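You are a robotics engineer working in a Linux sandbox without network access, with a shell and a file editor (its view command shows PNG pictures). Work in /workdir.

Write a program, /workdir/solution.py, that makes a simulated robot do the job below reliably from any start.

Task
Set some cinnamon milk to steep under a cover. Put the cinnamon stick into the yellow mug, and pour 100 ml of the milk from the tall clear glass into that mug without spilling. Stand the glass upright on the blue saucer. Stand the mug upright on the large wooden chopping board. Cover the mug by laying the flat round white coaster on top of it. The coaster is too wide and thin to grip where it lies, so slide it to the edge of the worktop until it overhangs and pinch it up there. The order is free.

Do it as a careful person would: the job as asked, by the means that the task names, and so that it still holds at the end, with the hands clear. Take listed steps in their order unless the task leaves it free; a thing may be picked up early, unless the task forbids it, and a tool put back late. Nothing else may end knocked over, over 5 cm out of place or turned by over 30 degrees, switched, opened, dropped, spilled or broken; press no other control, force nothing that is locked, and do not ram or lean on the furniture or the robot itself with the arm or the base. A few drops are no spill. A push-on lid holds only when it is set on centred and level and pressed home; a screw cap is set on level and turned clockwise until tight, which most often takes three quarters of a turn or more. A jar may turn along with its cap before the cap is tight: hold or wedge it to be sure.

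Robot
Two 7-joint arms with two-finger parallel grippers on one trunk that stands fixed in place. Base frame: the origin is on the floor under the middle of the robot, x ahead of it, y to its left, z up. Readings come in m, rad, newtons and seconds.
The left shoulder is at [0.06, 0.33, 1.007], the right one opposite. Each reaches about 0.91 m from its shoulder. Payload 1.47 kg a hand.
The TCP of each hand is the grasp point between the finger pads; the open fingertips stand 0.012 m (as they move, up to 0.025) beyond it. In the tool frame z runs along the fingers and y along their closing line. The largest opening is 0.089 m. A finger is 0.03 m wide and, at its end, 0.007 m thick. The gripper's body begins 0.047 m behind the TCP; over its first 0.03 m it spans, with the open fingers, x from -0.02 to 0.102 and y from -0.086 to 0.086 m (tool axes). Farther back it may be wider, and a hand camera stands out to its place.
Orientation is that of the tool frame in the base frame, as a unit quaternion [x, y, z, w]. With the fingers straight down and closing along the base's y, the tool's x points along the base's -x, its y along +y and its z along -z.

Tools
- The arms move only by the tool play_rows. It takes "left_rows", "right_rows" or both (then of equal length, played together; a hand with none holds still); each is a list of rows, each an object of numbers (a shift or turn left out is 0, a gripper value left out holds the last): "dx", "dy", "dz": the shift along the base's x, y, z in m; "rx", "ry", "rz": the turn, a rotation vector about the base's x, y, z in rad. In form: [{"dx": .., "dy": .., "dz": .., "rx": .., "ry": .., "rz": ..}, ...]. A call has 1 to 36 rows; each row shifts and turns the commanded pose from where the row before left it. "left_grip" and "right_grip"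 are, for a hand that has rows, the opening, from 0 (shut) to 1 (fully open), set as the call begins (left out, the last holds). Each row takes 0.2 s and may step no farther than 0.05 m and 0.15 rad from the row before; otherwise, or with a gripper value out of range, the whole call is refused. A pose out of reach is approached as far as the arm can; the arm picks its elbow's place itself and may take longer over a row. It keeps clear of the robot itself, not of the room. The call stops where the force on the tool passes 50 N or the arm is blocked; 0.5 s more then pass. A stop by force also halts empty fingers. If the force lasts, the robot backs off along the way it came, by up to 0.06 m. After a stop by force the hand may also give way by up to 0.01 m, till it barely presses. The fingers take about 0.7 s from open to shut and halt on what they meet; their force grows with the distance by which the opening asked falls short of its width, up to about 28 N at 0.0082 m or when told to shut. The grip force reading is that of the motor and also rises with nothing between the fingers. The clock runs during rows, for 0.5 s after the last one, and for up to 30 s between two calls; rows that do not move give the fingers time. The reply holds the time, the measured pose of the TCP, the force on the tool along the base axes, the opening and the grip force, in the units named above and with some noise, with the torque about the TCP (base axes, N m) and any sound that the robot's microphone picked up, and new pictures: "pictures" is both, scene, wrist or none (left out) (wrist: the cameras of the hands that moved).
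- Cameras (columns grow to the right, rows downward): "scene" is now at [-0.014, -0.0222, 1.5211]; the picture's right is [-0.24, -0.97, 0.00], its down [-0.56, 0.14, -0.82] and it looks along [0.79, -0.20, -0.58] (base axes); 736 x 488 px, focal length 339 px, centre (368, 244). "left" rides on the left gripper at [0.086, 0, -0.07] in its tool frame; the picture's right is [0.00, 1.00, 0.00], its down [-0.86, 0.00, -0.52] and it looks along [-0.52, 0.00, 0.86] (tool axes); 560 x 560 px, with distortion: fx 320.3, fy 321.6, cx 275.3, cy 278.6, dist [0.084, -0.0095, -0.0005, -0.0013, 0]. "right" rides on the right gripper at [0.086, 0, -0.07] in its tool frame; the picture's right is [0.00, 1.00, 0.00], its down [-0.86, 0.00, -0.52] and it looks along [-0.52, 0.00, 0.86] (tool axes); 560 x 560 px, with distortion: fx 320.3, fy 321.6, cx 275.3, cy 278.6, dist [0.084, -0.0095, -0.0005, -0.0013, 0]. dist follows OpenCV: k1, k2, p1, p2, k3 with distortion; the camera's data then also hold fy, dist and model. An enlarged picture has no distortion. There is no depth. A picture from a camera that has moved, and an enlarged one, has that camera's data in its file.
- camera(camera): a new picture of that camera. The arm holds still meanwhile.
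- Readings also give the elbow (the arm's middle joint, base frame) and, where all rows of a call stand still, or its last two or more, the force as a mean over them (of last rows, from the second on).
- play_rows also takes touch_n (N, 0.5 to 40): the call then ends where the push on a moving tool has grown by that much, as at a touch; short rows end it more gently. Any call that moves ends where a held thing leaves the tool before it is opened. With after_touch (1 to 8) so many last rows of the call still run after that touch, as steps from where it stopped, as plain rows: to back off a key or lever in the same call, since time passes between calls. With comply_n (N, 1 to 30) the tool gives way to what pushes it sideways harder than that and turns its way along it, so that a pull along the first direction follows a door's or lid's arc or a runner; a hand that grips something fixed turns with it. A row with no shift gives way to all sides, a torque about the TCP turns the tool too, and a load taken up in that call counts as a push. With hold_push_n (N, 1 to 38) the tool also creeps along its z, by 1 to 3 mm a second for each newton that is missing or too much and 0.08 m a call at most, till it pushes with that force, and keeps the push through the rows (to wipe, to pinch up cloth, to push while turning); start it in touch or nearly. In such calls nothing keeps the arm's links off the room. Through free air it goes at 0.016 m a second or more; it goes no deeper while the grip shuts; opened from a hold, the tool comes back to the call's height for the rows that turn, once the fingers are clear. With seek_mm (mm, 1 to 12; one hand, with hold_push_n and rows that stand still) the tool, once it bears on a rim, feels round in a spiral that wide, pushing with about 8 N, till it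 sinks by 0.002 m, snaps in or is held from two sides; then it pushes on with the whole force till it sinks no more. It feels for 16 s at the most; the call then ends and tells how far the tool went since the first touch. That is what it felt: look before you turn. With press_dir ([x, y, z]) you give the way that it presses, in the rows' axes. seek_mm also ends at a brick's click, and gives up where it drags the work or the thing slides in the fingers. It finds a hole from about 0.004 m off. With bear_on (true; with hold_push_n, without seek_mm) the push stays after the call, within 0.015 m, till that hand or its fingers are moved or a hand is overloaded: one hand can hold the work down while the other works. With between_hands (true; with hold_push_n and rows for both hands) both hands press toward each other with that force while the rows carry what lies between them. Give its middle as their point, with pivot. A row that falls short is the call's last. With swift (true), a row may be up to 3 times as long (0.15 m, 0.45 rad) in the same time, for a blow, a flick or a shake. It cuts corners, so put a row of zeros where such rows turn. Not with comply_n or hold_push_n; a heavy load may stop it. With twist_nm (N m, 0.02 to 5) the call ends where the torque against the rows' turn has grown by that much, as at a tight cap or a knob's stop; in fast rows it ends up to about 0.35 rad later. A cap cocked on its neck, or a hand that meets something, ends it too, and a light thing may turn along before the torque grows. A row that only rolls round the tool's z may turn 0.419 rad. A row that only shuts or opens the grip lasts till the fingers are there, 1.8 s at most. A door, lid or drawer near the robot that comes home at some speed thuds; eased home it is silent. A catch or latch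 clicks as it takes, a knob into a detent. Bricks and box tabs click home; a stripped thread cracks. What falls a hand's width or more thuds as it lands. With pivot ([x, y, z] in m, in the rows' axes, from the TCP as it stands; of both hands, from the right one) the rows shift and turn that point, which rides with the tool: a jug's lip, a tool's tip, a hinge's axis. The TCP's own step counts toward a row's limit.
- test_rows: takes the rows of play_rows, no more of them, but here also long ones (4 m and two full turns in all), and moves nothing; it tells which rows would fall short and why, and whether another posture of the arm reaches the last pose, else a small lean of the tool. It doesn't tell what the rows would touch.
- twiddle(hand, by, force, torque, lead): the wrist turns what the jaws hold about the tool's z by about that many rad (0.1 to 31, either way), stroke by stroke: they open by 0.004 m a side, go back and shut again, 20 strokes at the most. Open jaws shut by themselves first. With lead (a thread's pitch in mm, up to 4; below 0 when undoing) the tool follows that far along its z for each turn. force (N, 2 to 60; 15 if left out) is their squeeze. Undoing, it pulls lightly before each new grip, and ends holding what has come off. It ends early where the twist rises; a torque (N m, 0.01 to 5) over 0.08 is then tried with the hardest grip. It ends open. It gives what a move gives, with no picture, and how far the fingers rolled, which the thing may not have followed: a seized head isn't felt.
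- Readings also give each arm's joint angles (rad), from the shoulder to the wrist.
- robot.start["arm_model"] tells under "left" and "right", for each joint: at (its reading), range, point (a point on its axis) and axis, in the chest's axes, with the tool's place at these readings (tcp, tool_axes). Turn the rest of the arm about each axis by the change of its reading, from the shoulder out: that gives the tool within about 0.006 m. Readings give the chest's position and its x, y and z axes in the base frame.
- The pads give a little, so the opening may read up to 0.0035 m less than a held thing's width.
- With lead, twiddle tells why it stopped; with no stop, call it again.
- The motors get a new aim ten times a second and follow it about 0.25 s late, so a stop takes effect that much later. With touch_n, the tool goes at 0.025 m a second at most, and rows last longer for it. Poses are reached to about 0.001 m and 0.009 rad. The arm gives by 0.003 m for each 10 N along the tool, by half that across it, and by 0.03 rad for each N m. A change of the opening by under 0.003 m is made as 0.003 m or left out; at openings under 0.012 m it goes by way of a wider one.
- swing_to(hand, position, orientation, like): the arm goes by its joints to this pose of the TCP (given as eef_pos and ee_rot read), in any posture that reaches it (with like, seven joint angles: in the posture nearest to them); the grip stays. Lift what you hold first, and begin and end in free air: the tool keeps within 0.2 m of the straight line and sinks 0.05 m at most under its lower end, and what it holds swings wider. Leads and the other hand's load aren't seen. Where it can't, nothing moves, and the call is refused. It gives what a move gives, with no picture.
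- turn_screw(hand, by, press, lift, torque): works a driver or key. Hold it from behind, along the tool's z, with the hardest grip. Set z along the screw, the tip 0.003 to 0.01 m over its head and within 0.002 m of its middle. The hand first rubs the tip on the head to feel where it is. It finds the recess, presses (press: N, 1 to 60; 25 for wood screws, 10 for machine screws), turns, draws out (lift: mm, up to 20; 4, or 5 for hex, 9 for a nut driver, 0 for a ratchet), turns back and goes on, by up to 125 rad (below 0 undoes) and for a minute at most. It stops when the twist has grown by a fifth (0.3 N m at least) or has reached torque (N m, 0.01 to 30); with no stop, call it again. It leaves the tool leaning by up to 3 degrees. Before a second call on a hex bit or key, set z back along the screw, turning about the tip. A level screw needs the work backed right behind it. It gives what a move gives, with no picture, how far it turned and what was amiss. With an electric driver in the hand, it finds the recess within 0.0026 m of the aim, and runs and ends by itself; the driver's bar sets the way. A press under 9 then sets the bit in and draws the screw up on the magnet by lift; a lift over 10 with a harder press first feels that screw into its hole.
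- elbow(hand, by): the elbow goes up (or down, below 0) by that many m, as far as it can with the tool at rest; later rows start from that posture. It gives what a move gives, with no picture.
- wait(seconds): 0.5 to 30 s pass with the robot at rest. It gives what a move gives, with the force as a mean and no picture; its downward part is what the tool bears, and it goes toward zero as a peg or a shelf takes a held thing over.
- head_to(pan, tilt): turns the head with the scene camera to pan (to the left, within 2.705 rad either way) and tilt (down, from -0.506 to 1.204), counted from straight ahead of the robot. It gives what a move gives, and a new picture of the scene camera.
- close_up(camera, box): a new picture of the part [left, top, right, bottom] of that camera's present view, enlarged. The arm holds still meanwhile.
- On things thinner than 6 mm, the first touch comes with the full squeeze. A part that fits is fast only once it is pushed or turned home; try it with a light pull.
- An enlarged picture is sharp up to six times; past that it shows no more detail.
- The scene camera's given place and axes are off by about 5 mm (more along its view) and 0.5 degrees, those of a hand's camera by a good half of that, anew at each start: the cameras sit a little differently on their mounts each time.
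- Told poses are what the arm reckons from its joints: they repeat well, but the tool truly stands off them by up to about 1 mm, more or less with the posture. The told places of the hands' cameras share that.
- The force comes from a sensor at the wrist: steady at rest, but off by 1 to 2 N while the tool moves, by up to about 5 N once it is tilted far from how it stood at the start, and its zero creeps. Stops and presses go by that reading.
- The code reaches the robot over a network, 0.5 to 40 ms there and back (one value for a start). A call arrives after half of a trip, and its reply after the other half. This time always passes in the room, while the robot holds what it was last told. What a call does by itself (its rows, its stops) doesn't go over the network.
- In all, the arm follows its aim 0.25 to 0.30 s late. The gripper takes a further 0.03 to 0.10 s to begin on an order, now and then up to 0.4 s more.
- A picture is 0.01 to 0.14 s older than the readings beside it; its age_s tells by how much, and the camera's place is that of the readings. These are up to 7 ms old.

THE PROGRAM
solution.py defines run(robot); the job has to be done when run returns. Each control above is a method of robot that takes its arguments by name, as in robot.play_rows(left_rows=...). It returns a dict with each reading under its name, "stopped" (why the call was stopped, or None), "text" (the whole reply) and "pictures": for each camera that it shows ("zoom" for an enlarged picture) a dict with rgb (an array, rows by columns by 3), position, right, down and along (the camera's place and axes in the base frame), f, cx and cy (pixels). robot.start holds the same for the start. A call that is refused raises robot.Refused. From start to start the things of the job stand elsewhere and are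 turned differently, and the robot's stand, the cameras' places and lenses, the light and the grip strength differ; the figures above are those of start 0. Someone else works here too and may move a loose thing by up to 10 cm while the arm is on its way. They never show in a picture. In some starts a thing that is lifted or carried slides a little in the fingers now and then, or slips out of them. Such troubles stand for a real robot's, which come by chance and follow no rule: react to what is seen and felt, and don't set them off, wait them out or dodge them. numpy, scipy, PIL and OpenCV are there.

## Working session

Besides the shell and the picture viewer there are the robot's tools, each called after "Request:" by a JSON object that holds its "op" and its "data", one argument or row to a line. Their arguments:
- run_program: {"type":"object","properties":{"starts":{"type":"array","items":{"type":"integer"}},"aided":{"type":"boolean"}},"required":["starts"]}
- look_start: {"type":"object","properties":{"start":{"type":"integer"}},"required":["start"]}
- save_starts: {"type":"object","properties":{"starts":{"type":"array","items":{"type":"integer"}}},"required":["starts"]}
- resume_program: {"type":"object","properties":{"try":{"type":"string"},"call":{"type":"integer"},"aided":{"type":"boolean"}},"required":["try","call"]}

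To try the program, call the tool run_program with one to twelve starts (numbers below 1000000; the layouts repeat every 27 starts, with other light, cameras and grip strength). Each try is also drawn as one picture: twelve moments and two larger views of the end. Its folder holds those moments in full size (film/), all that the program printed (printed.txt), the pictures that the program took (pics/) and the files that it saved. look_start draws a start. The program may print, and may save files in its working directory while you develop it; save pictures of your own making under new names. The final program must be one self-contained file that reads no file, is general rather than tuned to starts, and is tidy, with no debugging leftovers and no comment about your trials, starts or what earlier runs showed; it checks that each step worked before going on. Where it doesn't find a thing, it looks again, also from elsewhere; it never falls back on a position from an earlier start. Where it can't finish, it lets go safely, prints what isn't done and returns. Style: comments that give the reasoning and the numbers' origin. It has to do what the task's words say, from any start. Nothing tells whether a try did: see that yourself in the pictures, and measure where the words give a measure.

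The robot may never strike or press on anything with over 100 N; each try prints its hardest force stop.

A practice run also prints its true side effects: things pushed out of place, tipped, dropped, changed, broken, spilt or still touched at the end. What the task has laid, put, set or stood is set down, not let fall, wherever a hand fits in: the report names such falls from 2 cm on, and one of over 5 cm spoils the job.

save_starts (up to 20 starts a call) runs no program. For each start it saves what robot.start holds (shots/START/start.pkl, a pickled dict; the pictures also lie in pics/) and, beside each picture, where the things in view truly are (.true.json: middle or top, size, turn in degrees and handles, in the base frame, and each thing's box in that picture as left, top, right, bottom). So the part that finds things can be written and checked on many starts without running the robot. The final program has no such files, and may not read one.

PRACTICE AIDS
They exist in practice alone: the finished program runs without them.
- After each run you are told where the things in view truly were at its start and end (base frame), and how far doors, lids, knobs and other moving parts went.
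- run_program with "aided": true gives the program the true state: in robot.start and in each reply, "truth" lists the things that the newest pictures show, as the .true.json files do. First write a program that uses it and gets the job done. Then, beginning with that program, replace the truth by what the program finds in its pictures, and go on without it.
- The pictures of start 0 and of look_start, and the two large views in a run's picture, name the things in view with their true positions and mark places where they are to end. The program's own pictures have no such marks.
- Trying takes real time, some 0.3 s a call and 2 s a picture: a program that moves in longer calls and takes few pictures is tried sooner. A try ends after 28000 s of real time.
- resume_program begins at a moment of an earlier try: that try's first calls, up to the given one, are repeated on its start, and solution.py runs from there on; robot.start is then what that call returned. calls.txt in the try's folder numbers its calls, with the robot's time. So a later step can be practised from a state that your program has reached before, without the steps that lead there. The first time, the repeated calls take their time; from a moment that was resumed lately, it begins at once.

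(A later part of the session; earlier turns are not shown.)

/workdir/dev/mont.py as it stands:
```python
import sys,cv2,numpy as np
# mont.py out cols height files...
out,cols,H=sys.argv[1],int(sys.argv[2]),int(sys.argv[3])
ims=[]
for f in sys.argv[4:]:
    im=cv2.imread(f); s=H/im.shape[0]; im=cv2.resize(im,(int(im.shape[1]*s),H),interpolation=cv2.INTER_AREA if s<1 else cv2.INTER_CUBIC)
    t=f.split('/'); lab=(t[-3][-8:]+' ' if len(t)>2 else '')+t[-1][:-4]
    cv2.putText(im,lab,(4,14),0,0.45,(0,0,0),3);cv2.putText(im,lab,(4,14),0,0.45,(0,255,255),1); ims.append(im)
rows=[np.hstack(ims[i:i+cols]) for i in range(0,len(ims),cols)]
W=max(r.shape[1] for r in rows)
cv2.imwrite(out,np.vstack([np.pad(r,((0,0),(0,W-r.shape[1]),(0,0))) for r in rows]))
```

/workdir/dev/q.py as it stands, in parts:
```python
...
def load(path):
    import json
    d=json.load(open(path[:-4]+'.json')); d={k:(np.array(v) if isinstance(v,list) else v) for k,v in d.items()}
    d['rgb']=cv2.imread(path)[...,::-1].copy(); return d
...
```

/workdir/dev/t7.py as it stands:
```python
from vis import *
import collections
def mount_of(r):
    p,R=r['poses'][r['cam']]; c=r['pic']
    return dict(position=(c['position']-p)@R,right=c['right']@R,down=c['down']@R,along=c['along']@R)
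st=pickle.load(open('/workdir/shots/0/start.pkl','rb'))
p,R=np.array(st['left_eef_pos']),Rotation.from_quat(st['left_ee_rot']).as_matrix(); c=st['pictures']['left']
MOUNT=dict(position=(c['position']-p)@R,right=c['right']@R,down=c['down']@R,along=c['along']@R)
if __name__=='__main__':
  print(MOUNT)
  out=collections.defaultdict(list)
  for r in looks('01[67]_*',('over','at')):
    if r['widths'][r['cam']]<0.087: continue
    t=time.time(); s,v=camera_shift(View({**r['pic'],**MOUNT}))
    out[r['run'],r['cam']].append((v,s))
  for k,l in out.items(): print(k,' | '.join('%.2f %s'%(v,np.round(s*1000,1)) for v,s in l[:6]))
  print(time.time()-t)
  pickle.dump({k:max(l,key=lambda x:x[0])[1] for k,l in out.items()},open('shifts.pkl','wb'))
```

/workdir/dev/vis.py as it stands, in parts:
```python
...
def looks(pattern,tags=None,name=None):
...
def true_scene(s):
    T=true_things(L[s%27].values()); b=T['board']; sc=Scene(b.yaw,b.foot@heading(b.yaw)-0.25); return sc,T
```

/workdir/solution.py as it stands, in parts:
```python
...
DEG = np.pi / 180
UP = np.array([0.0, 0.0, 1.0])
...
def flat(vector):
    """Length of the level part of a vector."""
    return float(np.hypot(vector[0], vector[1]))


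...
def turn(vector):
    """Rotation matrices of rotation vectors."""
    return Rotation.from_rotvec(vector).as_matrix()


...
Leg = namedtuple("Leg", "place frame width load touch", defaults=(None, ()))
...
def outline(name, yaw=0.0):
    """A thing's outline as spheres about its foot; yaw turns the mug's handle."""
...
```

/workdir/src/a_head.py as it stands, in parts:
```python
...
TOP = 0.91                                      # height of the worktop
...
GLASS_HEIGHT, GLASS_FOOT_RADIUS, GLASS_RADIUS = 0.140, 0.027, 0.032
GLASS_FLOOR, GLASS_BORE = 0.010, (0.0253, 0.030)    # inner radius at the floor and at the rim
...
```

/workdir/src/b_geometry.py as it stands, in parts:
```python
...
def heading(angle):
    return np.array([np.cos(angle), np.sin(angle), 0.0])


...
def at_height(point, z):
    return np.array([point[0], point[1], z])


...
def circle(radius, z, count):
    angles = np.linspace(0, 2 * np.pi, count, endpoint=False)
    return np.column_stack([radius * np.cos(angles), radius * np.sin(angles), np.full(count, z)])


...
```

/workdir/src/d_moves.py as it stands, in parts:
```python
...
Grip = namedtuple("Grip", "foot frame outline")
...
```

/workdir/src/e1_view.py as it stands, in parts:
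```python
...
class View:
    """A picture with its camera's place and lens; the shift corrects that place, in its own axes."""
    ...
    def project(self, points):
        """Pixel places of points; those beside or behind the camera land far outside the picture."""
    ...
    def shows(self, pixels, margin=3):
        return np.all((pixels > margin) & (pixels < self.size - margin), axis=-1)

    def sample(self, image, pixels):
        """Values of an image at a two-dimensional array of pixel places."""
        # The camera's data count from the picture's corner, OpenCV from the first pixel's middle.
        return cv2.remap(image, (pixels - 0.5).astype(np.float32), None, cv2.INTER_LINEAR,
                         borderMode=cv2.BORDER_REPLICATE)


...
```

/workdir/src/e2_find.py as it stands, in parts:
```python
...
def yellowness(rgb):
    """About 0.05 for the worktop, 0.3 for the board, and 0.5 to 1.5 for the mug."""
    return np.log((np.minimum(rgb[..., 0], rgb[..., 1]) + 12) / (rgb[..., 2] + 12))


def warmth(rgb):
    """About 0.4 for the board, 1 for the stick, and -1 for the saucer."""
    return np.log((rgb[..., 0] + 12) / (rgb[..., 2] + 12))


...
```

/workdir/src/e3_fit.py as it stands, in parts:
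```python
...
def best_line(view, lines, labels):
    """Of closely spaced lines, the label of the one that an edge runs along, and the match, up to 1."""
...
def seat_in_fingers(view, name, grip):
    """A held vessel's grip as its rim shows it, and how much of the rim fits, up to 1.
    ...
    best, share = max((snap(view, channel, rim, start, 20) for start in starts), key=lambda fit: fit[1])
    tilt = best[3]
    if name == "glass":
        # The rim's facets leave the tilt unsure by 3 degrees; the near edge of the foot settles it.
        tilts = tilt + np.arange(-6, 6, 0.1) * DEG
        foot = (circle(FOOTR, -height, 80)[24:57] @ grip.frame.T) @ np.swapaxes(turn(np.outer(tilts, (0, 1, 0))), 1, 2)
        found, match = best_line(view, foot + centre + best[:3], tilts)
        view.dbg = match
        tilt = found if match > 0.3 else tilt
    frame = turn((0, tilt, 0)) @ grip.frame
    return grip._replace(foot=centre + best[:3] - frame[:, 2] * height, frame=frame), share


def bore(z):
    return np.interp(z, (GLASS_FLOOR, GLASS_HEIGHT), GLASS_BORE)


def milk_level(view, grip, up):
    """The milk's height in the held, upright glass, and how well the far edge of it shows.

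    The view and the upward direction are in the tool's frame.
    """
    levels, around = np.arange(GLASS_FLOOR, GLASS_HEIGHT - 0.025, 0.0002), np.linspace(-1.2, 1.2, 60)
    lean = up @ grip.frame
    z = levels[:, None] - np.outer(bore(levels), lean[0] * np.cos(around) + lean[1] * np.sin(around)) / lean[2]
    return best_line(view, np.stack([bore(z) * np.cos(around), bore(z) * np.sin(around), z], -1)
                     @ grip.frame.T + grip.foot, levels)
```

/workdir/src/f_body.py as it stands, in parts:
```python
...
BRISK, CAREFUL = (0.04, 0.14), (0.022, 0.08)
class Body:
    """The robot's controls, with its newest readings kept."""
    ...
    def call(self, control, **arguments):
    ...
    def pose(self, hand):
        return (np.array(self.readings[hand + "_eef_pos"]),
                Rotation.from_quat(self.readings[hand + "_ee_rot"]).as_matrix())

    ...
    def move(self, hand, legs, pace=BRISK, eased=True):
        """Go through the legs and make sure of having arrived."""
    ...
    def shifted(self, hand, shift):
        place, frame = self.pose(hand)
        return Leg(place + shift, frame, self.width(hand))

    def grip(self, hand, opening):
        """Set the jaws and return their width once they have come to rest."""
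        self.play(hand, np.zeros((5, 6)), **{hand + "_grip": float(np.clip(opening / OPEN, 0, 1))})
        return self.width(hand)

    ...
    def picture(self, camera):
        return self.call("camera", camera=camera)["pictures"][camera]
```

```bash
cd /workdir && export OMP_NUM_THREADS=1 && python - <<'E'
s=open('src/e3_fit.py').read()
a=s.index('def bore(')
s=s[:a]+'''def bore(z):
    return np.interp(z, (GLASS_FLOOR, GLASS_HEIGHT), GLASS_BORE)


def volume_under(level, tilt):
    """The glass's content up to a level surface that crosses its axis at a height, summed in slices."""
    z = np.linspace(GLASS_FLOOR, GLASS_HEIGHT, 400)
    cut = np.clip((z - level) / (bore(z) * max(np.tan(tilt), 1e-3)), -1, 1)
    return 1e6 * (GLASS_HEIGHT - GLASS_FLOOR) * np.mean(bore(z) ** 2 * (np.arccos(cut) - cut * np.sqrt(1 - cut ** 2)))


def milk_in_glass(view, grip, up):
    """The volume in the held glass, and how well the far edge of the milk shows.

    The view and the upward direction are in the tool's frame.
    """
    lean = up @ grip.frame
    tilt = np.arccos(min(lean[2], 1.0))
    around = np.linspace(-AR, AR, 60) + 0.5 * np.arctan2(-lean[1], 0.2 - lean[0])
    rise = -(lean[0] * np.cos(around) + lean[1] * np.sin(around)) / lean[2]
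    levels = np.arange(0.0, GLASS_HEIGHT - 0.005 - GLASS_BORE[1] * np.tan(tilt), 0.0002)
    z = levels[:, None]
    for _ in range(3):
        z = levels[:, None] + bore(z) * rise
    edge = np.stack([bore(z) * np.cos(around), bore(z) * np.sin(around), np.maximum(z, GLASS_FLOOR)], -1)
    level, match = best_line(view, edge @ grip.frame.T + grip.foot, levels)
    view.edge = edge[np.argmin(np.abs(levels - level))]
    return volume_under(level, tilt), match


AR = 1.3
'''
s=s.replace("match > 0.3","match > 0.38")
open('src/e3_fit.py','w').write(s)
E
cat > dev/t12.py <<'E'
from vis import *
import vis
from t7 import MOUNT
SH=pickle.load(open('shifts.pkl','rb'))
D=[]
for r in looks('017_*',('held',),'glass'):
    p,R=r['poses'][r['cam']]; g=Grip(*r['grip']); v=View({**r['pic'],**MOUNT},SH[r['run'],r['cam']])
    g2,val=seat_in_fingers(v,'glass',g); D.append((r,v,g2,R))
for B in ((0.0235,0.0285),(0.0225,0.0285),(0.0245,0.0285),(0.0235,0.028)):
  vis.GLASS_BORE=B; last=None; print('\n',B,end='')
  for r,v,g2,R in D:
    tilt=np.degrees(np.arccos((R@g2.frame)[2,2]))
    if r['run']!=last: print('\n'+r['run'][9:],end=': '); last=r['run']
    if tilt<62: V,q=milk_in_glass(v,g2,R[2]); print('%.0f:%.0f(%d)'%(tilt,V,q*10),end=' ')
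    else: print('||',end=' ')
E
cd dev; python t12.py
```

```text
 (0.0235, 0.0285)
0: 0:147(6) 0:146(6) 0:148(8) 30:147(8) 44:145(6) 55:141(4) 60:141(3) || 55:91(7) 0:93(7) 0:93(7) 0:89(4) 
1: 0:156(6) 0:155(6) 1:154(6) 30:155(7) 45:154(8) 55:151(5) 60:149(2) || 55:82(6) 1:79(7) 1:79(7) 0:84(5) 
23: 0:137(8) 0:138(8) 0:138(7) 30:136(7) 45:135(7) 55:131(6) 60:127(4) || 55:81(5) 0:83(6) 0:83(7) 1:82(8) 
3: 0:133(7) 0:133(7) 0:133(8) 0:133(8) 0:133(8) 0:133(8) 0:134(8) 0:133(7) 0:133(7) 0:133(8) 30:133(7) 45:132(8) 55:129(4) 59:129(3) || 54:80(8) 0:81(6) 0:81(6) 0:81(8) 
5: 0:171(6) 0:171(4) 0:170(7) 30:171(8) 45:166(6) 55:163(3) 59:153(0) || 55:84(8) 0:85(5) 0:85(5) 0:86(4) 
6: 0:138(6) 0:138(6) 0:139(8) 30:138(9) 44:137(7) 54:133(4) 59:131(4) || 53:88(6) 2:86(7) 2:86(7) 2:85(4) 
9: 0:145(8) 1:145(8) 1:147(8) 30:145(8) 44:144(8) 53:142(7) 58:142(6) || 53:90(5) 2:93(6) 2:93(6) 1:93(8) 
 (0.0225, 0.0285)
0: 0:140(6) 0:139(6) 0:141(8) 30:140(8) 44:139(6) 55:135(3) 60:134(2) || 55:87(7) 0:89(7) 0:89(7) 0:85(4) 
1: 0:148(6) 0:148(6) 1:147(6) 30:148(7) 45:147(8) 55:143(4) 60:141(2) || 55:79(5) 1:76(6) 1:76(6) 0:81(5) 
23: 0:130(8) 0:131(8) 0:132(7) 30:130(7) 45:129(7) 55:125(5) 60:121(4) || 55:77(5) 0:80(6) 0:80(6) 1:79(8) 
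3: 0:127(7) 0:127(7) 0:128(8) 0:128(8) 0:128(8) 0:128(8) 0:129(8) 0:127(7) 0:127(7) 0:126(8) 30:127(7) 45:126(7) 55:123(4) 59:123(3) || 54:78(7) 0:78(6) 0:78(6) 0:78(8) 
5: 0:163(6) 0:163(4) 0:163(7) 30:163(8) 45:159(5) 55:155(3) 59:145(0) || 55:81(8) 0:81(5) 0:81(5) 0:83(5) 
6: 0:132(6) 0:132(6) 0:133(8) 30:132(9) 44:131(7) 54:127(4) 59:125(3) || 53:84(6) 2:83(7) 2:83(7) 2:81(5) 
9: 0:138(8) 1:138(8) 1:140(8) 30:138(8) 44:137(8) 53:135(6) 58:135(5) || 53:87(5) 2:89(6) 2:89(6) 1:89(8) 
 (0.0245, 0.0285)
0: 0:154(7) 0:153(6) 0:155(8) 30:154(8) 44:152(6) 55:148(4) 60:148(3) || 55:95(7) 0:97(7) 0:97(7) 0:93(4) 
1: 0:163(6) 0:163(6) 1:161(7) 30:162(7) 45:162(8) 55:158(5) 60:156(3) || 55:85(7) 1:81(7) 1:81(7) 0:87(6) 
23: 0:144(8) 0:144(8) 0:145(7) 30:143(7) 45:142(7) 55:138(7) 60:133(4) || 55:83(6) 0:85(6) 0:85(6) 1:85(8) 
3: 0:140(7) 0:139(7) 0:139(8) 0:139(8) 0:139(8) 0:139(8) 0:140(8) 0:139(7) 0:139(7) 0:139(8) 30:139(7) 45:138(8) 55:135(5) 59:135(4) || 54:82(8) 0:83(5) 0:84(5) 0:84(7) 
5: 0:179(6) 0:179(4) 0:178(7) 30:179(8) 45:174(6) 55:171(4) 59:161(0) || 55:87(7) 0:88(5) 0:88(4) 0:90(5) 
6: 0:145(6) 0:145(7) 0:146(8) 30:145(9) 44:143(7) 54:139(5) 59:137(4) || 53:91(6) 2:90(7) 2:90(7) 2:88(4) 
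9: 0:152(8) 1:151(8) 1:153(8) 30:152(8) 44:151(8) 53:148(8) 58:148(6) || 53:94(6) 2:96(6) 2:96(6) 1:96(8) 
 (0.0235, 0.028)
0: 0:146(6) 0:146(6) 0:147(8) 30:146(8) 44:145(6) 55:142(3) 60:141(3) || 55:92(7) 0:93(7) 0:93(7) 0:89(4) 
1: 0:155(6) 0:155(6) 1:153(6) 30:154(7) 45:154(7) 55:151(4) 60:149(3) || 55:84(6) 1:79(7) 1:79(7) 0:84(5) 
23: 0:136(8) 0:137(8) 0:138(7) 30:136(7) 45:135(7) 55:132(6) 60:127(4) || 55:82(5) 0:83(6) 0:83(7) 1:82(8) 
3: 0:133(7) 0:133(7) 0:133(8) 0:133(8) 0:133(8) 0:133(8) 0:134(8) 0:133(7) 0:133(7) 0:132(8) 30:133(7) 45:132(8) 55:130(4) 59:130(3) || 54:81(8) 0:81(6) 0:81(6) 0:81(8) 
5: 0:170(6) 0:170(4) 0:169(7) 30:170(8) 45:166(5) 55:163(3) 59:153(0) || 55:85(8) 0:85(5) 0:85(5) 0:86(5) 
6: 0:138(6) 0:138(6) 0:139(8) 30:138(9) 44:137(7) 54:134(4) 59:132(3) || 53:88(6) 2:87(7) 2:86(7) 2:85(4) 
9: 0:144(8) 1:144(8) 1:146(8) 30:145(8) 44:144(8) 53:142(7) 58:142(6) || 53:90(5) 2:93(6) 2:93(6) 1:93(8) 
```

```bash
cd /workdir && ls runs/017_start0 runs/017_start5; for s in 0 5 3; do grep -n "" runs/017_start$s/calls.txt | cut -c1-110 | awk '/wait/{c++} c<2' | tail -8; echo; done; cp solution.py dev/solution_aided_017.py
```

```text
runs/017_start0:
calls.txt
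film
film.png
looks.pkl
pics
printed.txt
solution.py
trace.txt

runs/017_start5:
calls.txt
film
film.png
looks.pkl
pics
printed.txt
solution.py
trace.txt
46:46 108.9 s play_rows
47:47 108.9 s camera
48:48 109.0 s camera
49:49 110.0 s play_rows
50:50 113.0 s play_rows
51:51 114.5 s wait
52:52 114.6 s camera
53:53 116.5 s play_rows

47:47 104.5 s play_rows
48:48 104.5 s camera
49:49 104.5 s camera
50:50 105.5 s play_rows
51:51 108.4 s play_rows
52:52 110.0 s wait
53:53 110.0 s camera
54:54 111.9 s play_rows

42:42 80.9 s camera
43:43 82.1 s play_rows
44:44 82.1 s camera
45:45 84.0 s play_rows
46:46 85.5 s wait
47:47 85.5 s camera
48:48 85.6 s camera
49:49 86.8 s play_rows
```

```bash
cd /workdir && export OMP_NUM_THREADS=1 && cat > dev/exp_spill.py <<'E'
import sys
sys.path.insert(0,'/workdir/dev')
from vis import *
import os; os.chdir('/workdir/dev')
from t7 import MOUNT
run,rid,tilts=sys.argv[1],sys.argv[2],sys.argv[3]
SH=pickle.load(open('shifts.pkl','rb'))
R=[r for r in looks(run,('held',),'glass')]
r=[r for r in R if r['id'].endswith(':'+rid)][0]; r2=[q for q in R if q['id'].endswith(':%d'%(int(rid)+2))][0]
up=(r2['poses'][r['cam']][1]@r2['grip'][1])[:,2]; toward=up*(1,1,0)/flat(up)
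st=pickle.load(open('/workdir/shots/%s/start.pkl'%run.split('start')[1],'rb'))
src=''.join(open('/workdir/src/'+f).read() for f in files+['f_body.py'])
A=lambda x:'np.array(%r)'%(np.asarray(x).tolist(),)
src+=f'''
def trace(*a): print(*a)
def run(robot):
    b=Body.__new__(Body); b.robot=robot; b.readings=robot.start; hand={r['cam']!r}
    b.call("wait",seconds=1)
    g=Grip({A(r['grip'][0])},{A(r['grip'][1])},outline("glass")); toward={A(toward)}; shift={A(SH[r['run'],r['cam']])}
    mount={{{",".join("%r:%s"%(k,A(v)) for k,v in MOUNT.items())}}}
    b.move(hand,[b.shifted(hand,-toward*0.07)],CAREFUL)
    p,R=b.pose(hand); axes=R@g.frame; lip=p+R@g.foot+UP*GLASS_HEIGHT+toward*0.03; rel=(p-lip)
    def at(t):
        Q=turn(np.cross(UP,toward)*t*DEG); return Leg(lip+Q@rel,Q@R,0.06)
    def measure(t):
        r=b.call("wait",seconds=2); v=View({{**b.picture(hand),**mount}},shift); g2,s=seat_in_fingers(v,"glass",g); up=b.pose(hand)[1][2]
        V,q=milk_in_glass(v,g2,up); print(t,"tilt %.1f V %.1f q %.2f s %.2f F %.2f"%(np.degrees(np.arccos(min(1,(up@g2.frame)[2]))),V,q,s,v.dbg),r[hand+"_force"])
    last=0; measure(0)
    for t in {tilts}:
        step=3 if max(t,last)<50 or t<last else 0.8
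        b.move(hand,[at(a) for a in np.linspace(last,t,int(abs(t-last)/step)+2)[1:]],CAREFUL,eased=False); last=t
        if t<50: measure(t)
        else: b.call("wait",seconds=4); print("true tilt",t)
'''
open('/workdir/solution.py','w').write(src)
E
python dev/exp_spill.py 017_start0 15 "(35,72,45,35,78,45,35,0)"
```

```text
(no output)
```

Request:
{"op": "resume_program", "data": {
  "try": "017_start0",
  "call": 49
}}

```text
start 0: the program ran to its end; ended at 180 s after 28 calls; force stops 0; side effects: spilled 98 ml or g; tall glass is still touched; something was spilt; picture: runs/018_start0/film.png
truly, at the start (base frame, m): cinnamon stick middle [0.726, -0.132, 0.915], turned 39.0 degrees; yellow mug middle [0.73, -0.339, 0.956], turned 99.0 degrees; tall glass middle [0.78, 0.113, 0.98], turned 17.0 degrees; saucer middle [0.555, 0.144, 0.919], turned -108.0 degrees; large chopping board top [0.715, -0.585, 0.928], turned 0.0 degrees; coaster middle [0.536, -0.153, 0.913], turned 73.0 degrees
truly, at the end (base frame, m): cinnamon stick middle [0.726, -0.132, 0.915], turned 39.0 degrees; yellow mug middle [0.653, -0.567, 0.974], turned 99.0 degrees; tall glass middle [0.509, -0.508, 1.025], turned -27.0 degrees; saucer middle [0.555, 0.144, 0.919], turned -108.0 degrees; coaster middle [0.536, -0.153, 0.913], turned 73.0 degrees; large chopping board middle [0.715, -0.585, 0.919], turned 0.0 degrees
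truly, parts that move: island top drawer slides from 0 (shut) to 430 (open) mm: 0 at the start, 0 to 0 on the way, 0 at the end
0 tilt 0.1 V 162.5 q 0.79 s 0.89 F 0.52 [0.2, 0.1, -3.2]
35 tilt 35.0 V 160.4 q 0.49 s 0.74 F 0.66 [0.1, 0.0, -3.4]
true tilt 72
45 tilt 45.3 V 107.6 q 0.54 s 0.63 F 0.72 [-0.3, 0.2, -2.7]
35 tilt 34.8 V 110.0 q 0.52 s 0.67 F 0.61 [-0.4, 0.1, -2.6]
true tilt 78
45 tilt 44.7 V 60.3 q 0.83 s 0.73 F 0.63 [0.0, 0.1, -2.3]
35 tilt 34.6 V 61.6 q 0.63 s 0.74 F 0.62 [0.0, 0.2, -1.8]
0 tilt 0.4 V 63.7 q 0.56 s 0.76 F 0.42 [0.1, 0.1, -1.7]
```

```bash
cd /workdir && export OMP_NUM_THREADS=1 && python dev/exp_spill.py 017_start5 15 "(30,70,40,30,100,30,0)"
```

```text
(no output)
```

Request:
{"op": "resume_program", "data": {
  "try": "017_start5",
  "call": 50
}}

```text
start 5: the program ran to its end; ended at 181 s after 26 calls; force stops 0; side effects: spilled 186 ml or g; tall glass is still touched; something was spilt; picture: runs/019_start5/film.png
truly, at the start (base frame, m): cinnamon stick middle [0.54, 0.47, 0.915], turned -61.0 degrees; yellow mug middle [0.74, 0.268, 0.956], turned -51.0 degrees; tall glass middle [0.569, 0.67, 0.98], turned -107.0 degrees; saucer middle [0.29, 0.475, 0.919], turned 177.0 degrees; large chopping board top [0.919, 0.092, 0.928], turned 45.0 degrees; coaster middle [0.622, 0.198, 0.913], turned 45.0 degrees
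truly, at the end (base frame, m): cinnamon stick middle [0.54, 0.47, 0.915], turned -61.0 degrees; yellow mug middle [0.822, 0.041, 0.974], turned -58.0 degrees; tall glass middle [0.855, 0.216, 1.025], turned -170.0 degrees; saucer middle [0.29, 0.475, 0.919], turned 177.0 degrees; coaster middle [0.622, 0.198, 0.913], turned 45.0 degrees; large chopping board middle [0.919, 0.092, 0.919], turned 45.0 degrees; woven basket middle [0.919, 0.565, 0.962], turned 78.0 degrees
0 tilt 0.1 V 189.1 q 0.55 s 0.71 F 0.63 [-0.1, 0.2, -4.1]
30 tilt 30.1 V 188.1 q 0.64 s 0.67 F 0.13 [0.0, -0.1, -4.3]
true tilt 70
40 tilt 40.4 V 123.0 q 0.50 s 0.73 F 0.24 [-0.2, 0.2, -3.5]
30 tilt 29.9 V 122.3 q 0.35 s 0.72 F 0.13 [-0.2, 0.1, -3.1]
true tilt 100
30 tilt 29.5 V 152.9 q 0.11 s 0.68 F 0.14 [-0.3, 0.1, -2.0]
0 tilt 1.9 V 289.3 q 0.23 s 0.75 F 0.23 [0.1, 0.0, -2.2]
```

```bash
cd /workdir && export OMP_NUM_THREADS=1 && python dev/exp_spill.py 017_start5 15 "(30,73,40,30,0)"
```

```text
(no output)
```

Request:
{"op": "resume_program", "data": {
  "try": "017_start5",
  "call": 50
}}

```text
start 5: the program ran to its end; ended at 150 s after 19 calls; force stops 0; side effects: spilled 93 ml or g; tall glass is still touched; something was spilt; picture: runs/020_start5/film.png
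truly, at the start (base frame, m): cinnamon stick middle [0.54, 0.47, 0.915], turned -61.0 degrees; yellow mug middle [0.74, 0.268, 0.956], turned -51.0 degrees; tall glass middle [0.569, 0.67, 0.98], turned -107.0 degrees; saucer middle [0.29, 0.475, 0.919], turned 177.0 degrees; large chopping board top [0.919, 0.092, 0.928], turned 45.0 degrees; coaster middle [0.622, 0.198, 0.913], turned 45.0 degrees
truly, at the end (base frame, m): cinnamon stick middle [0.54, 0.47, 0.915], turned -61.0 degrees; yellow mug middle [0.822, 0.041, 0.974], turned -58.0 degrees; tall glass middle [0.854, 0.216, 1.025], turned -168.0 degrees; saucer middle [0.29, 0.475, 0.919], turned 177.0 degrees; coaster middle [0.622, 0.198, 0.913], turned 45.0 degrees; large chopping board middle [0.919, 0.092, 0.919], turned 45.0 degrees; woven basket middle [0.919, 0.565, 0.962], turned 78.0 degrees
0 tilt 0.4 V 189.2 q 0.59 s 0.57 F 0.50 [0.1, 0.1, -3.9]
30 tilt 29.8 V 187.8 q 0.57 s 0.47 F 0.13 [-0.2, 0.1, -4.3]
true tilt 73
40 tilt 39.9 V 91.4 q 0.68 s 0.56 F 0.20 [0.0, -0.1, -3.2]
30 tilt 30.1 V 88.7 q 0.48 s 0.56 F 0.08 [-0.2, 0.1, -3.1]
0 tilt 1.2 V 87.3 q 0.42 s 0.66 F 0.22 [-0.1, 0.1, -3.6]
```

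```bash
cd /workdir && export OMP_NUM_THREADS=1 && for s in 1 9 23; do awk '/wait/{c++; if(c<3)print FILENAME,$0}' runs/017_start$s/calls.txt; done; sed -n 46,53p runs/017_start1/calls.txt
```

```text
runs/017_start1/calls.txt 51 104.0 s wait
runs/017_start1/calls.txt 54 107.5 s wait
runs/017_start9/calls.txt 52 102.9 s wait
runs/017_start9/calls.txt 55 106.5 s wait
runs/017_start23/calls.txt 21 40.6 s wait
runs/017_start23/calls.txt 25 43.5 s wait
46 98.4 s play_rows
47 98.4 s camera
48 98.5 s camera
49 99.5 s play_rows
50 102.5 s play_rows
51 104.0 s wait
52 104.0 s camera
53 106.0 s play_rows
```

```bash
cd /workdir && export OMP_NUM_THREADS=1 && ls runs/020_start5/pics | grep png; python dev/mont.py v/a.png 4 480 $(ls runs/020_start5/pics/*left.png | tail -5) $(ls runs/018_start0/pics/*right.png | tail -4 | head -3); cd dev; python - <<'E'
from vis import *
for t in (50,55,60,65,70,72,74,76,78,80,82,84,86): print(t,round(volume_under(GLASS_HEIGHT-GLASS_BORE[1]*np.tan(t*DEG),t*DEG),1),end=' | ')
E
```

```text
071_left.png
074_left.png
082_left.png
086_left.png
090_left.png
50 217.9 | 55 200.5 | 60 178.8 | 65 150.4 | 70 112.5 | 72 96.3 | 74 80.3 | 76 64.8 | 78 50.1 | 80 36.3 | 82 23.9 | 84 13.1 | 86 4.6 | 
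```

View /workdir/v/a.png

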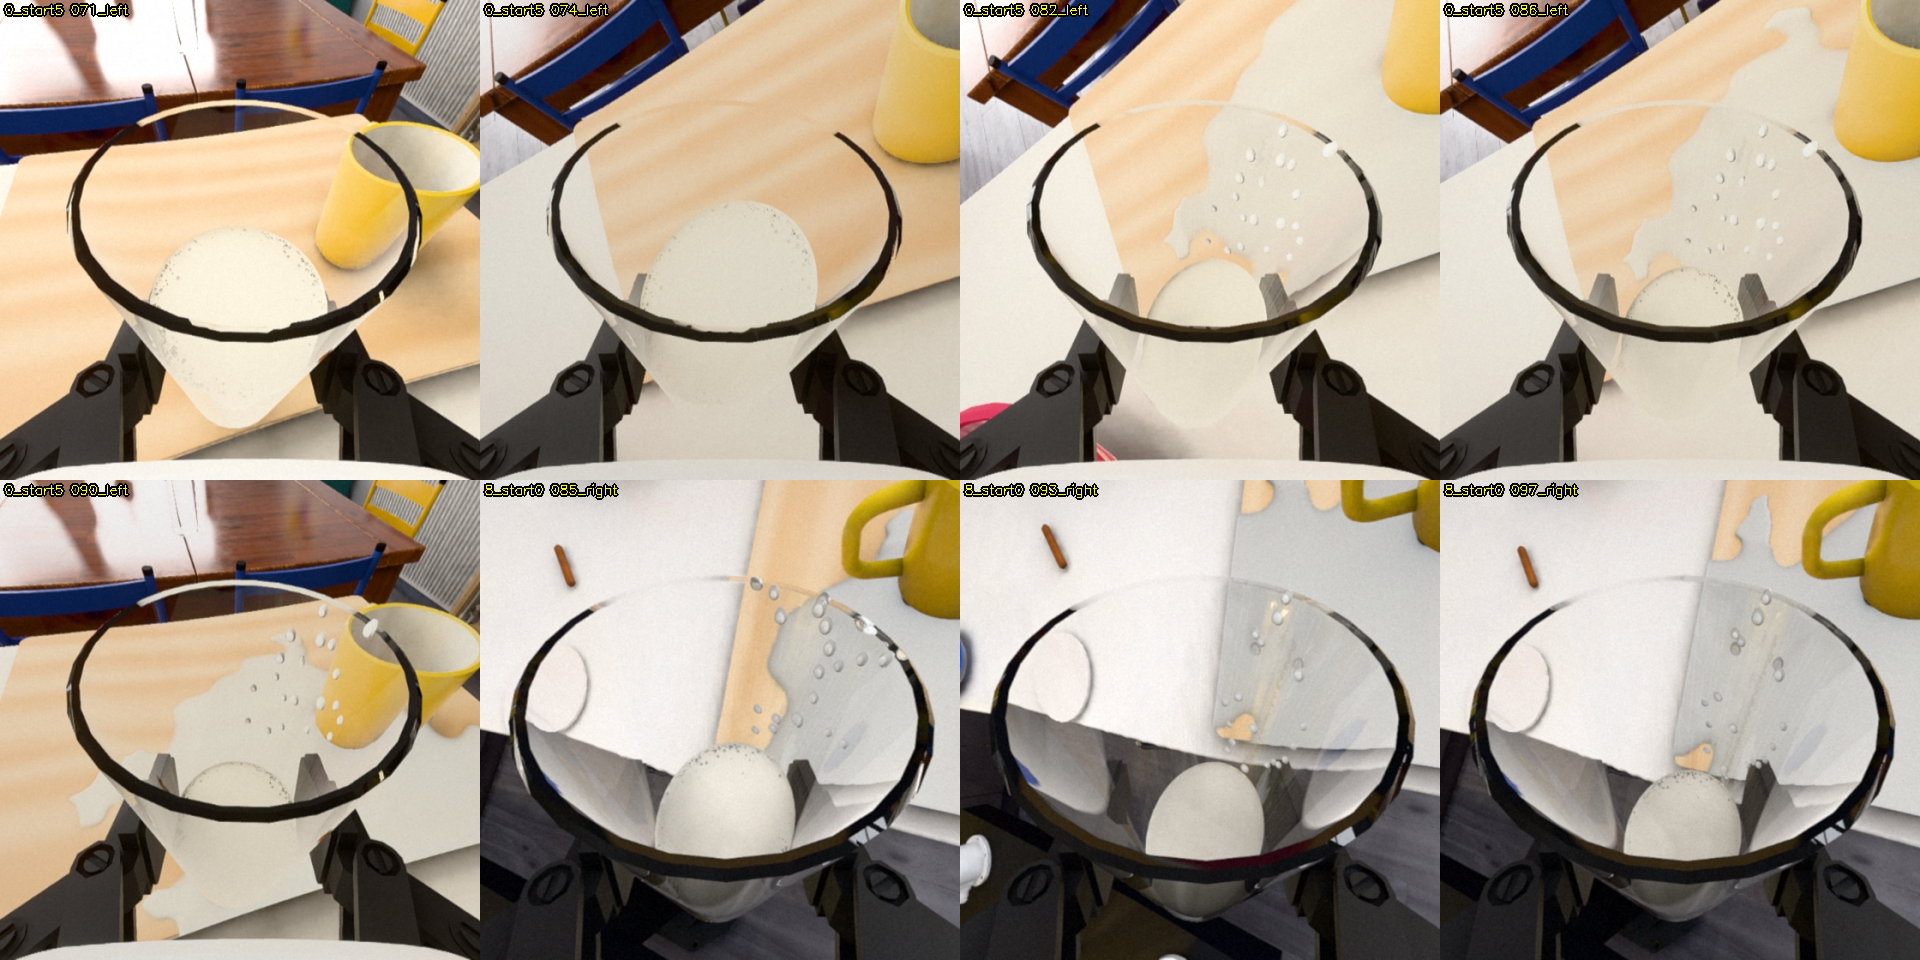

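```bash
cd /workdir/dev && export OMP_NUM_THREADS=1 && cat > t13.py <<'E'
from vis import *
import collections
out=collections.defaultdict(lambda:collections.defaultdict(list))
def col(v,P):
    px=v.project(P); ok=v.shows(px)&((px[...,1]<310)|(len(v.rgb)<500))
    if ok.sum()<0.15*ok.size: return None
    return np.median(v.sample(v.rgb,px[None])[0][ok],0)
for r in looks('01[67]_*',('over','at','head','start')):
    v=View(r['pic']); s=int(r['run'].split('start')[1]); sc,T0=true_scene(s); T=r['T']; k=r['run'][2:],r['cam'][0]
    P=np.array([at_height(T0['board'].foot+sc.leftward*a+sc.inward*b,TOP) for a in np.arange(0.16,0.8,0.02) for b in np.arange(-0.23,0.1,0.02)])
    c=col(v,P)
    if c is not None: out[k]['top'].append(c)
    c=col(v,T0['board'].foot+UP*0.018+circle(0.1,0,40))
    if c is not None: out[k]['board'].append(c)
    if 'stick' in T and T['stick'].foot[2]<TOP+0.002:
        c=col(v,T['stick'].foot+UP*0.008+np.outer(np.linspace(-.03,.03,9),heading(T['stick'].yaw)))
        if c is not None and r['cam']!='scene': out[k]['stick'].append(c)
for k,d in out.items():
    print(k,' || '.join(n+' '+' '.join('%.2f/%.2f/%d'%(warmth(c),yellowness(c),c.mean()) for c in l[:4]) for n,l in d.items()))
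E
python t13.py
```

```text
('6_start3', 's') top 0.07/0.04/238 0.07/0.04/239 0.07/0.04/236 || board 0.16/0.08/134 0.22/0.12/221 0.23/0.13/218
('6_start3', 'l') board 0.30/0.17/212 0.33/0.20/204 || top 0.08/0.05/234 0.08/0.05/232 0.10/0.06/215 || stick 1.29/0.77/119 1.35/0.82/110
('6_start7', 's') top 0.10/0.05/188 0.09/0.05/191 0.09/0.05/192 0.08/0.04/195 || board 0.34/0.19/173 0.29/0.17/178 0.30/0.17/176 0.29/0.16/178
('6_start7', 'l') board 0.26/0.15/209 0.21/0.13/226 0.31/0.19/213 0.33/0.21/187 || top 0.06/0.04/244 0.04/0.03/251 0.06/0.05/215 0.06/0.05/217 || stick 0.58/0.29/122 0.99/0.53/102
('6_start7', 'r') top 0.11/0.07/222 0.12/0.07/219 || board 0.10/0.06/237
('7_start0', 's') top 0.05/0.01/224 0.05/0.01/224 0.04/0.01/228 0.04/0.01/224 || board 0.32/0.18/202 0.33/0.18/202 0.30/0.16/206 0.37/0.21/196
('7_start0', 'r') top 0.04/0.02/234 0.04/0.02/243 0.05/0.02/201 0.04/0.02/232 || stick 1.11/0.62/116 1.31/0.79/72 1.43/0.88/85 || board 0.29/0.17/167 0.44/0.29/176
('7_start1', 's') top -0.02/-0.02/239 -0.02/-0.02/233 -0.02/-0.02/237 -0.02/-0.02/235 || board 0.22/0.16/80 0.22/0.14/218 0.22/0.14/219 0.23/0.14/216
('7_start1', 'l') top 0.05/0.03/193 0.05/0.03/233 0.04/0.02/211 0.04/0.02/237 || board 0.41/0.24/183 || stick 0.54/0.27/106
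('7_start1', 'r') top 0.07/0.03/232 0.07/0.03/231 0.04/0.03/249 0.08/0.03/227 || board 0.37/0.22/215 0.60/0.48/204 0.34/0.19/200 0.28/0.16/222 || stick 1.07/0.60/75 1.57/1.00/70
('7_start18', 's') top 0.01/0.01/253 || board 0.22/0.14/158
('7_start23', 's') top 0.09/0.05/180 0.07/0.05/184 0.07/0.05/183 0.07/0.04/184 || board 0.25/0.16/121 0.30/0.18/170 0.31/0.19/169 0.31/0.18/169
('7_start23', 'r') top 0.07/0.05/221 0.08/0.05/214 0.08/0.05/230 0.06/0.04/216 || stick 1.40/0.86/93 1.10/0.61/90 0.97/0.50/101 1.34/0.81/90 || board 0.34/0.20/199 0.33/0.20/202 0.45/0.26/151 0.34/0.20/193
('7_start3', 's') top 0.07/0.04/238 0.07/0.04/239 0.07/0.04/236 0.06/0.03/241 || board 0.16/0.08/134 0.22/0.12/221 0.23/0.13/217 0.27/0.15/216
('7_start3', 'l') top 0.00/0.00/254 0.10/0.06/227 0.09/0.06/224 0.10/0.06/219 || board 0.27/0.16/218 0.26/0.16/225 || stick 0.62/0.28/123
('7_start3', 'r') top 0.12/0.06/213 0.12/0.06/218 0.12/0.06/239 0.13/0.06/230 || stick 1.05/0.58/83 1.22/0.71/92 || board 0.39/0.22/210 0.10/0.04/231
('7_start5', 's') top 0.07/0.04/242 0.07/0.04/244 0.07/0.04/241 0.06/0.03/246 || board 0.15/0.09/134 0.24/0.13/226 0.24/0.13/223 0.24/0.13/226
('7_start5', 'l') board 0.33/0.19/193 0.31/0.18/193 0.42/0.25/178 0.18/0.13/235 || top 0.07/0.05/246 0.08/0.05/228 0.08/0.06/237 0.09/0.06/224 || stick 0.85/0.42/125 1.32/0.80/95 1.40/0.88/100
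('7_start6', 's') top 0.12/0.06/237 0.07/0.06/248 0.07/0.07/247 0.07/0.06/248 || board 0.26/0.19/227 0.30/0.20/222 0.27/0.19/226 0.30/0.20/222
('7_start6', 'r') board 0.35/0.17/189 1.95/1.68/124 0.44/0.24/187 0.41/0.22/197 || stick 0.19/0.08/203 1.38/0.81/85 1.39/0.81/91 1.52/0.93/81 || top 0.15/0.07/215 0.16/0.07/217 0.16/0.07/212 0.14/0.06/211
('7_start9', 's') top 0.16/0.08/233 0.16/0.08/234 0.16/0.08/234 0.13/0.07/237 || board 0.28/0.16/114 0.37/0.22/213 0.37/0.22/214 0.36/0.21/215
('7_start9', 'l') top 0.17/0.09/214 0.17/0.09/223 0.15/0.09/237 0.17/0.09/231 || board 0.46/0.24/196 0.33/0.18/216 0.35/0.20/216 0.54/0.31/172 || stick 1.27/0.71/108 1.57/0.99/102
('7_start9', 'r') top 0.14/0.06/235 0.14/0.05/235 || board 0.38/0.21/211 0.33/0.17/217 0.12/0.03/232
```

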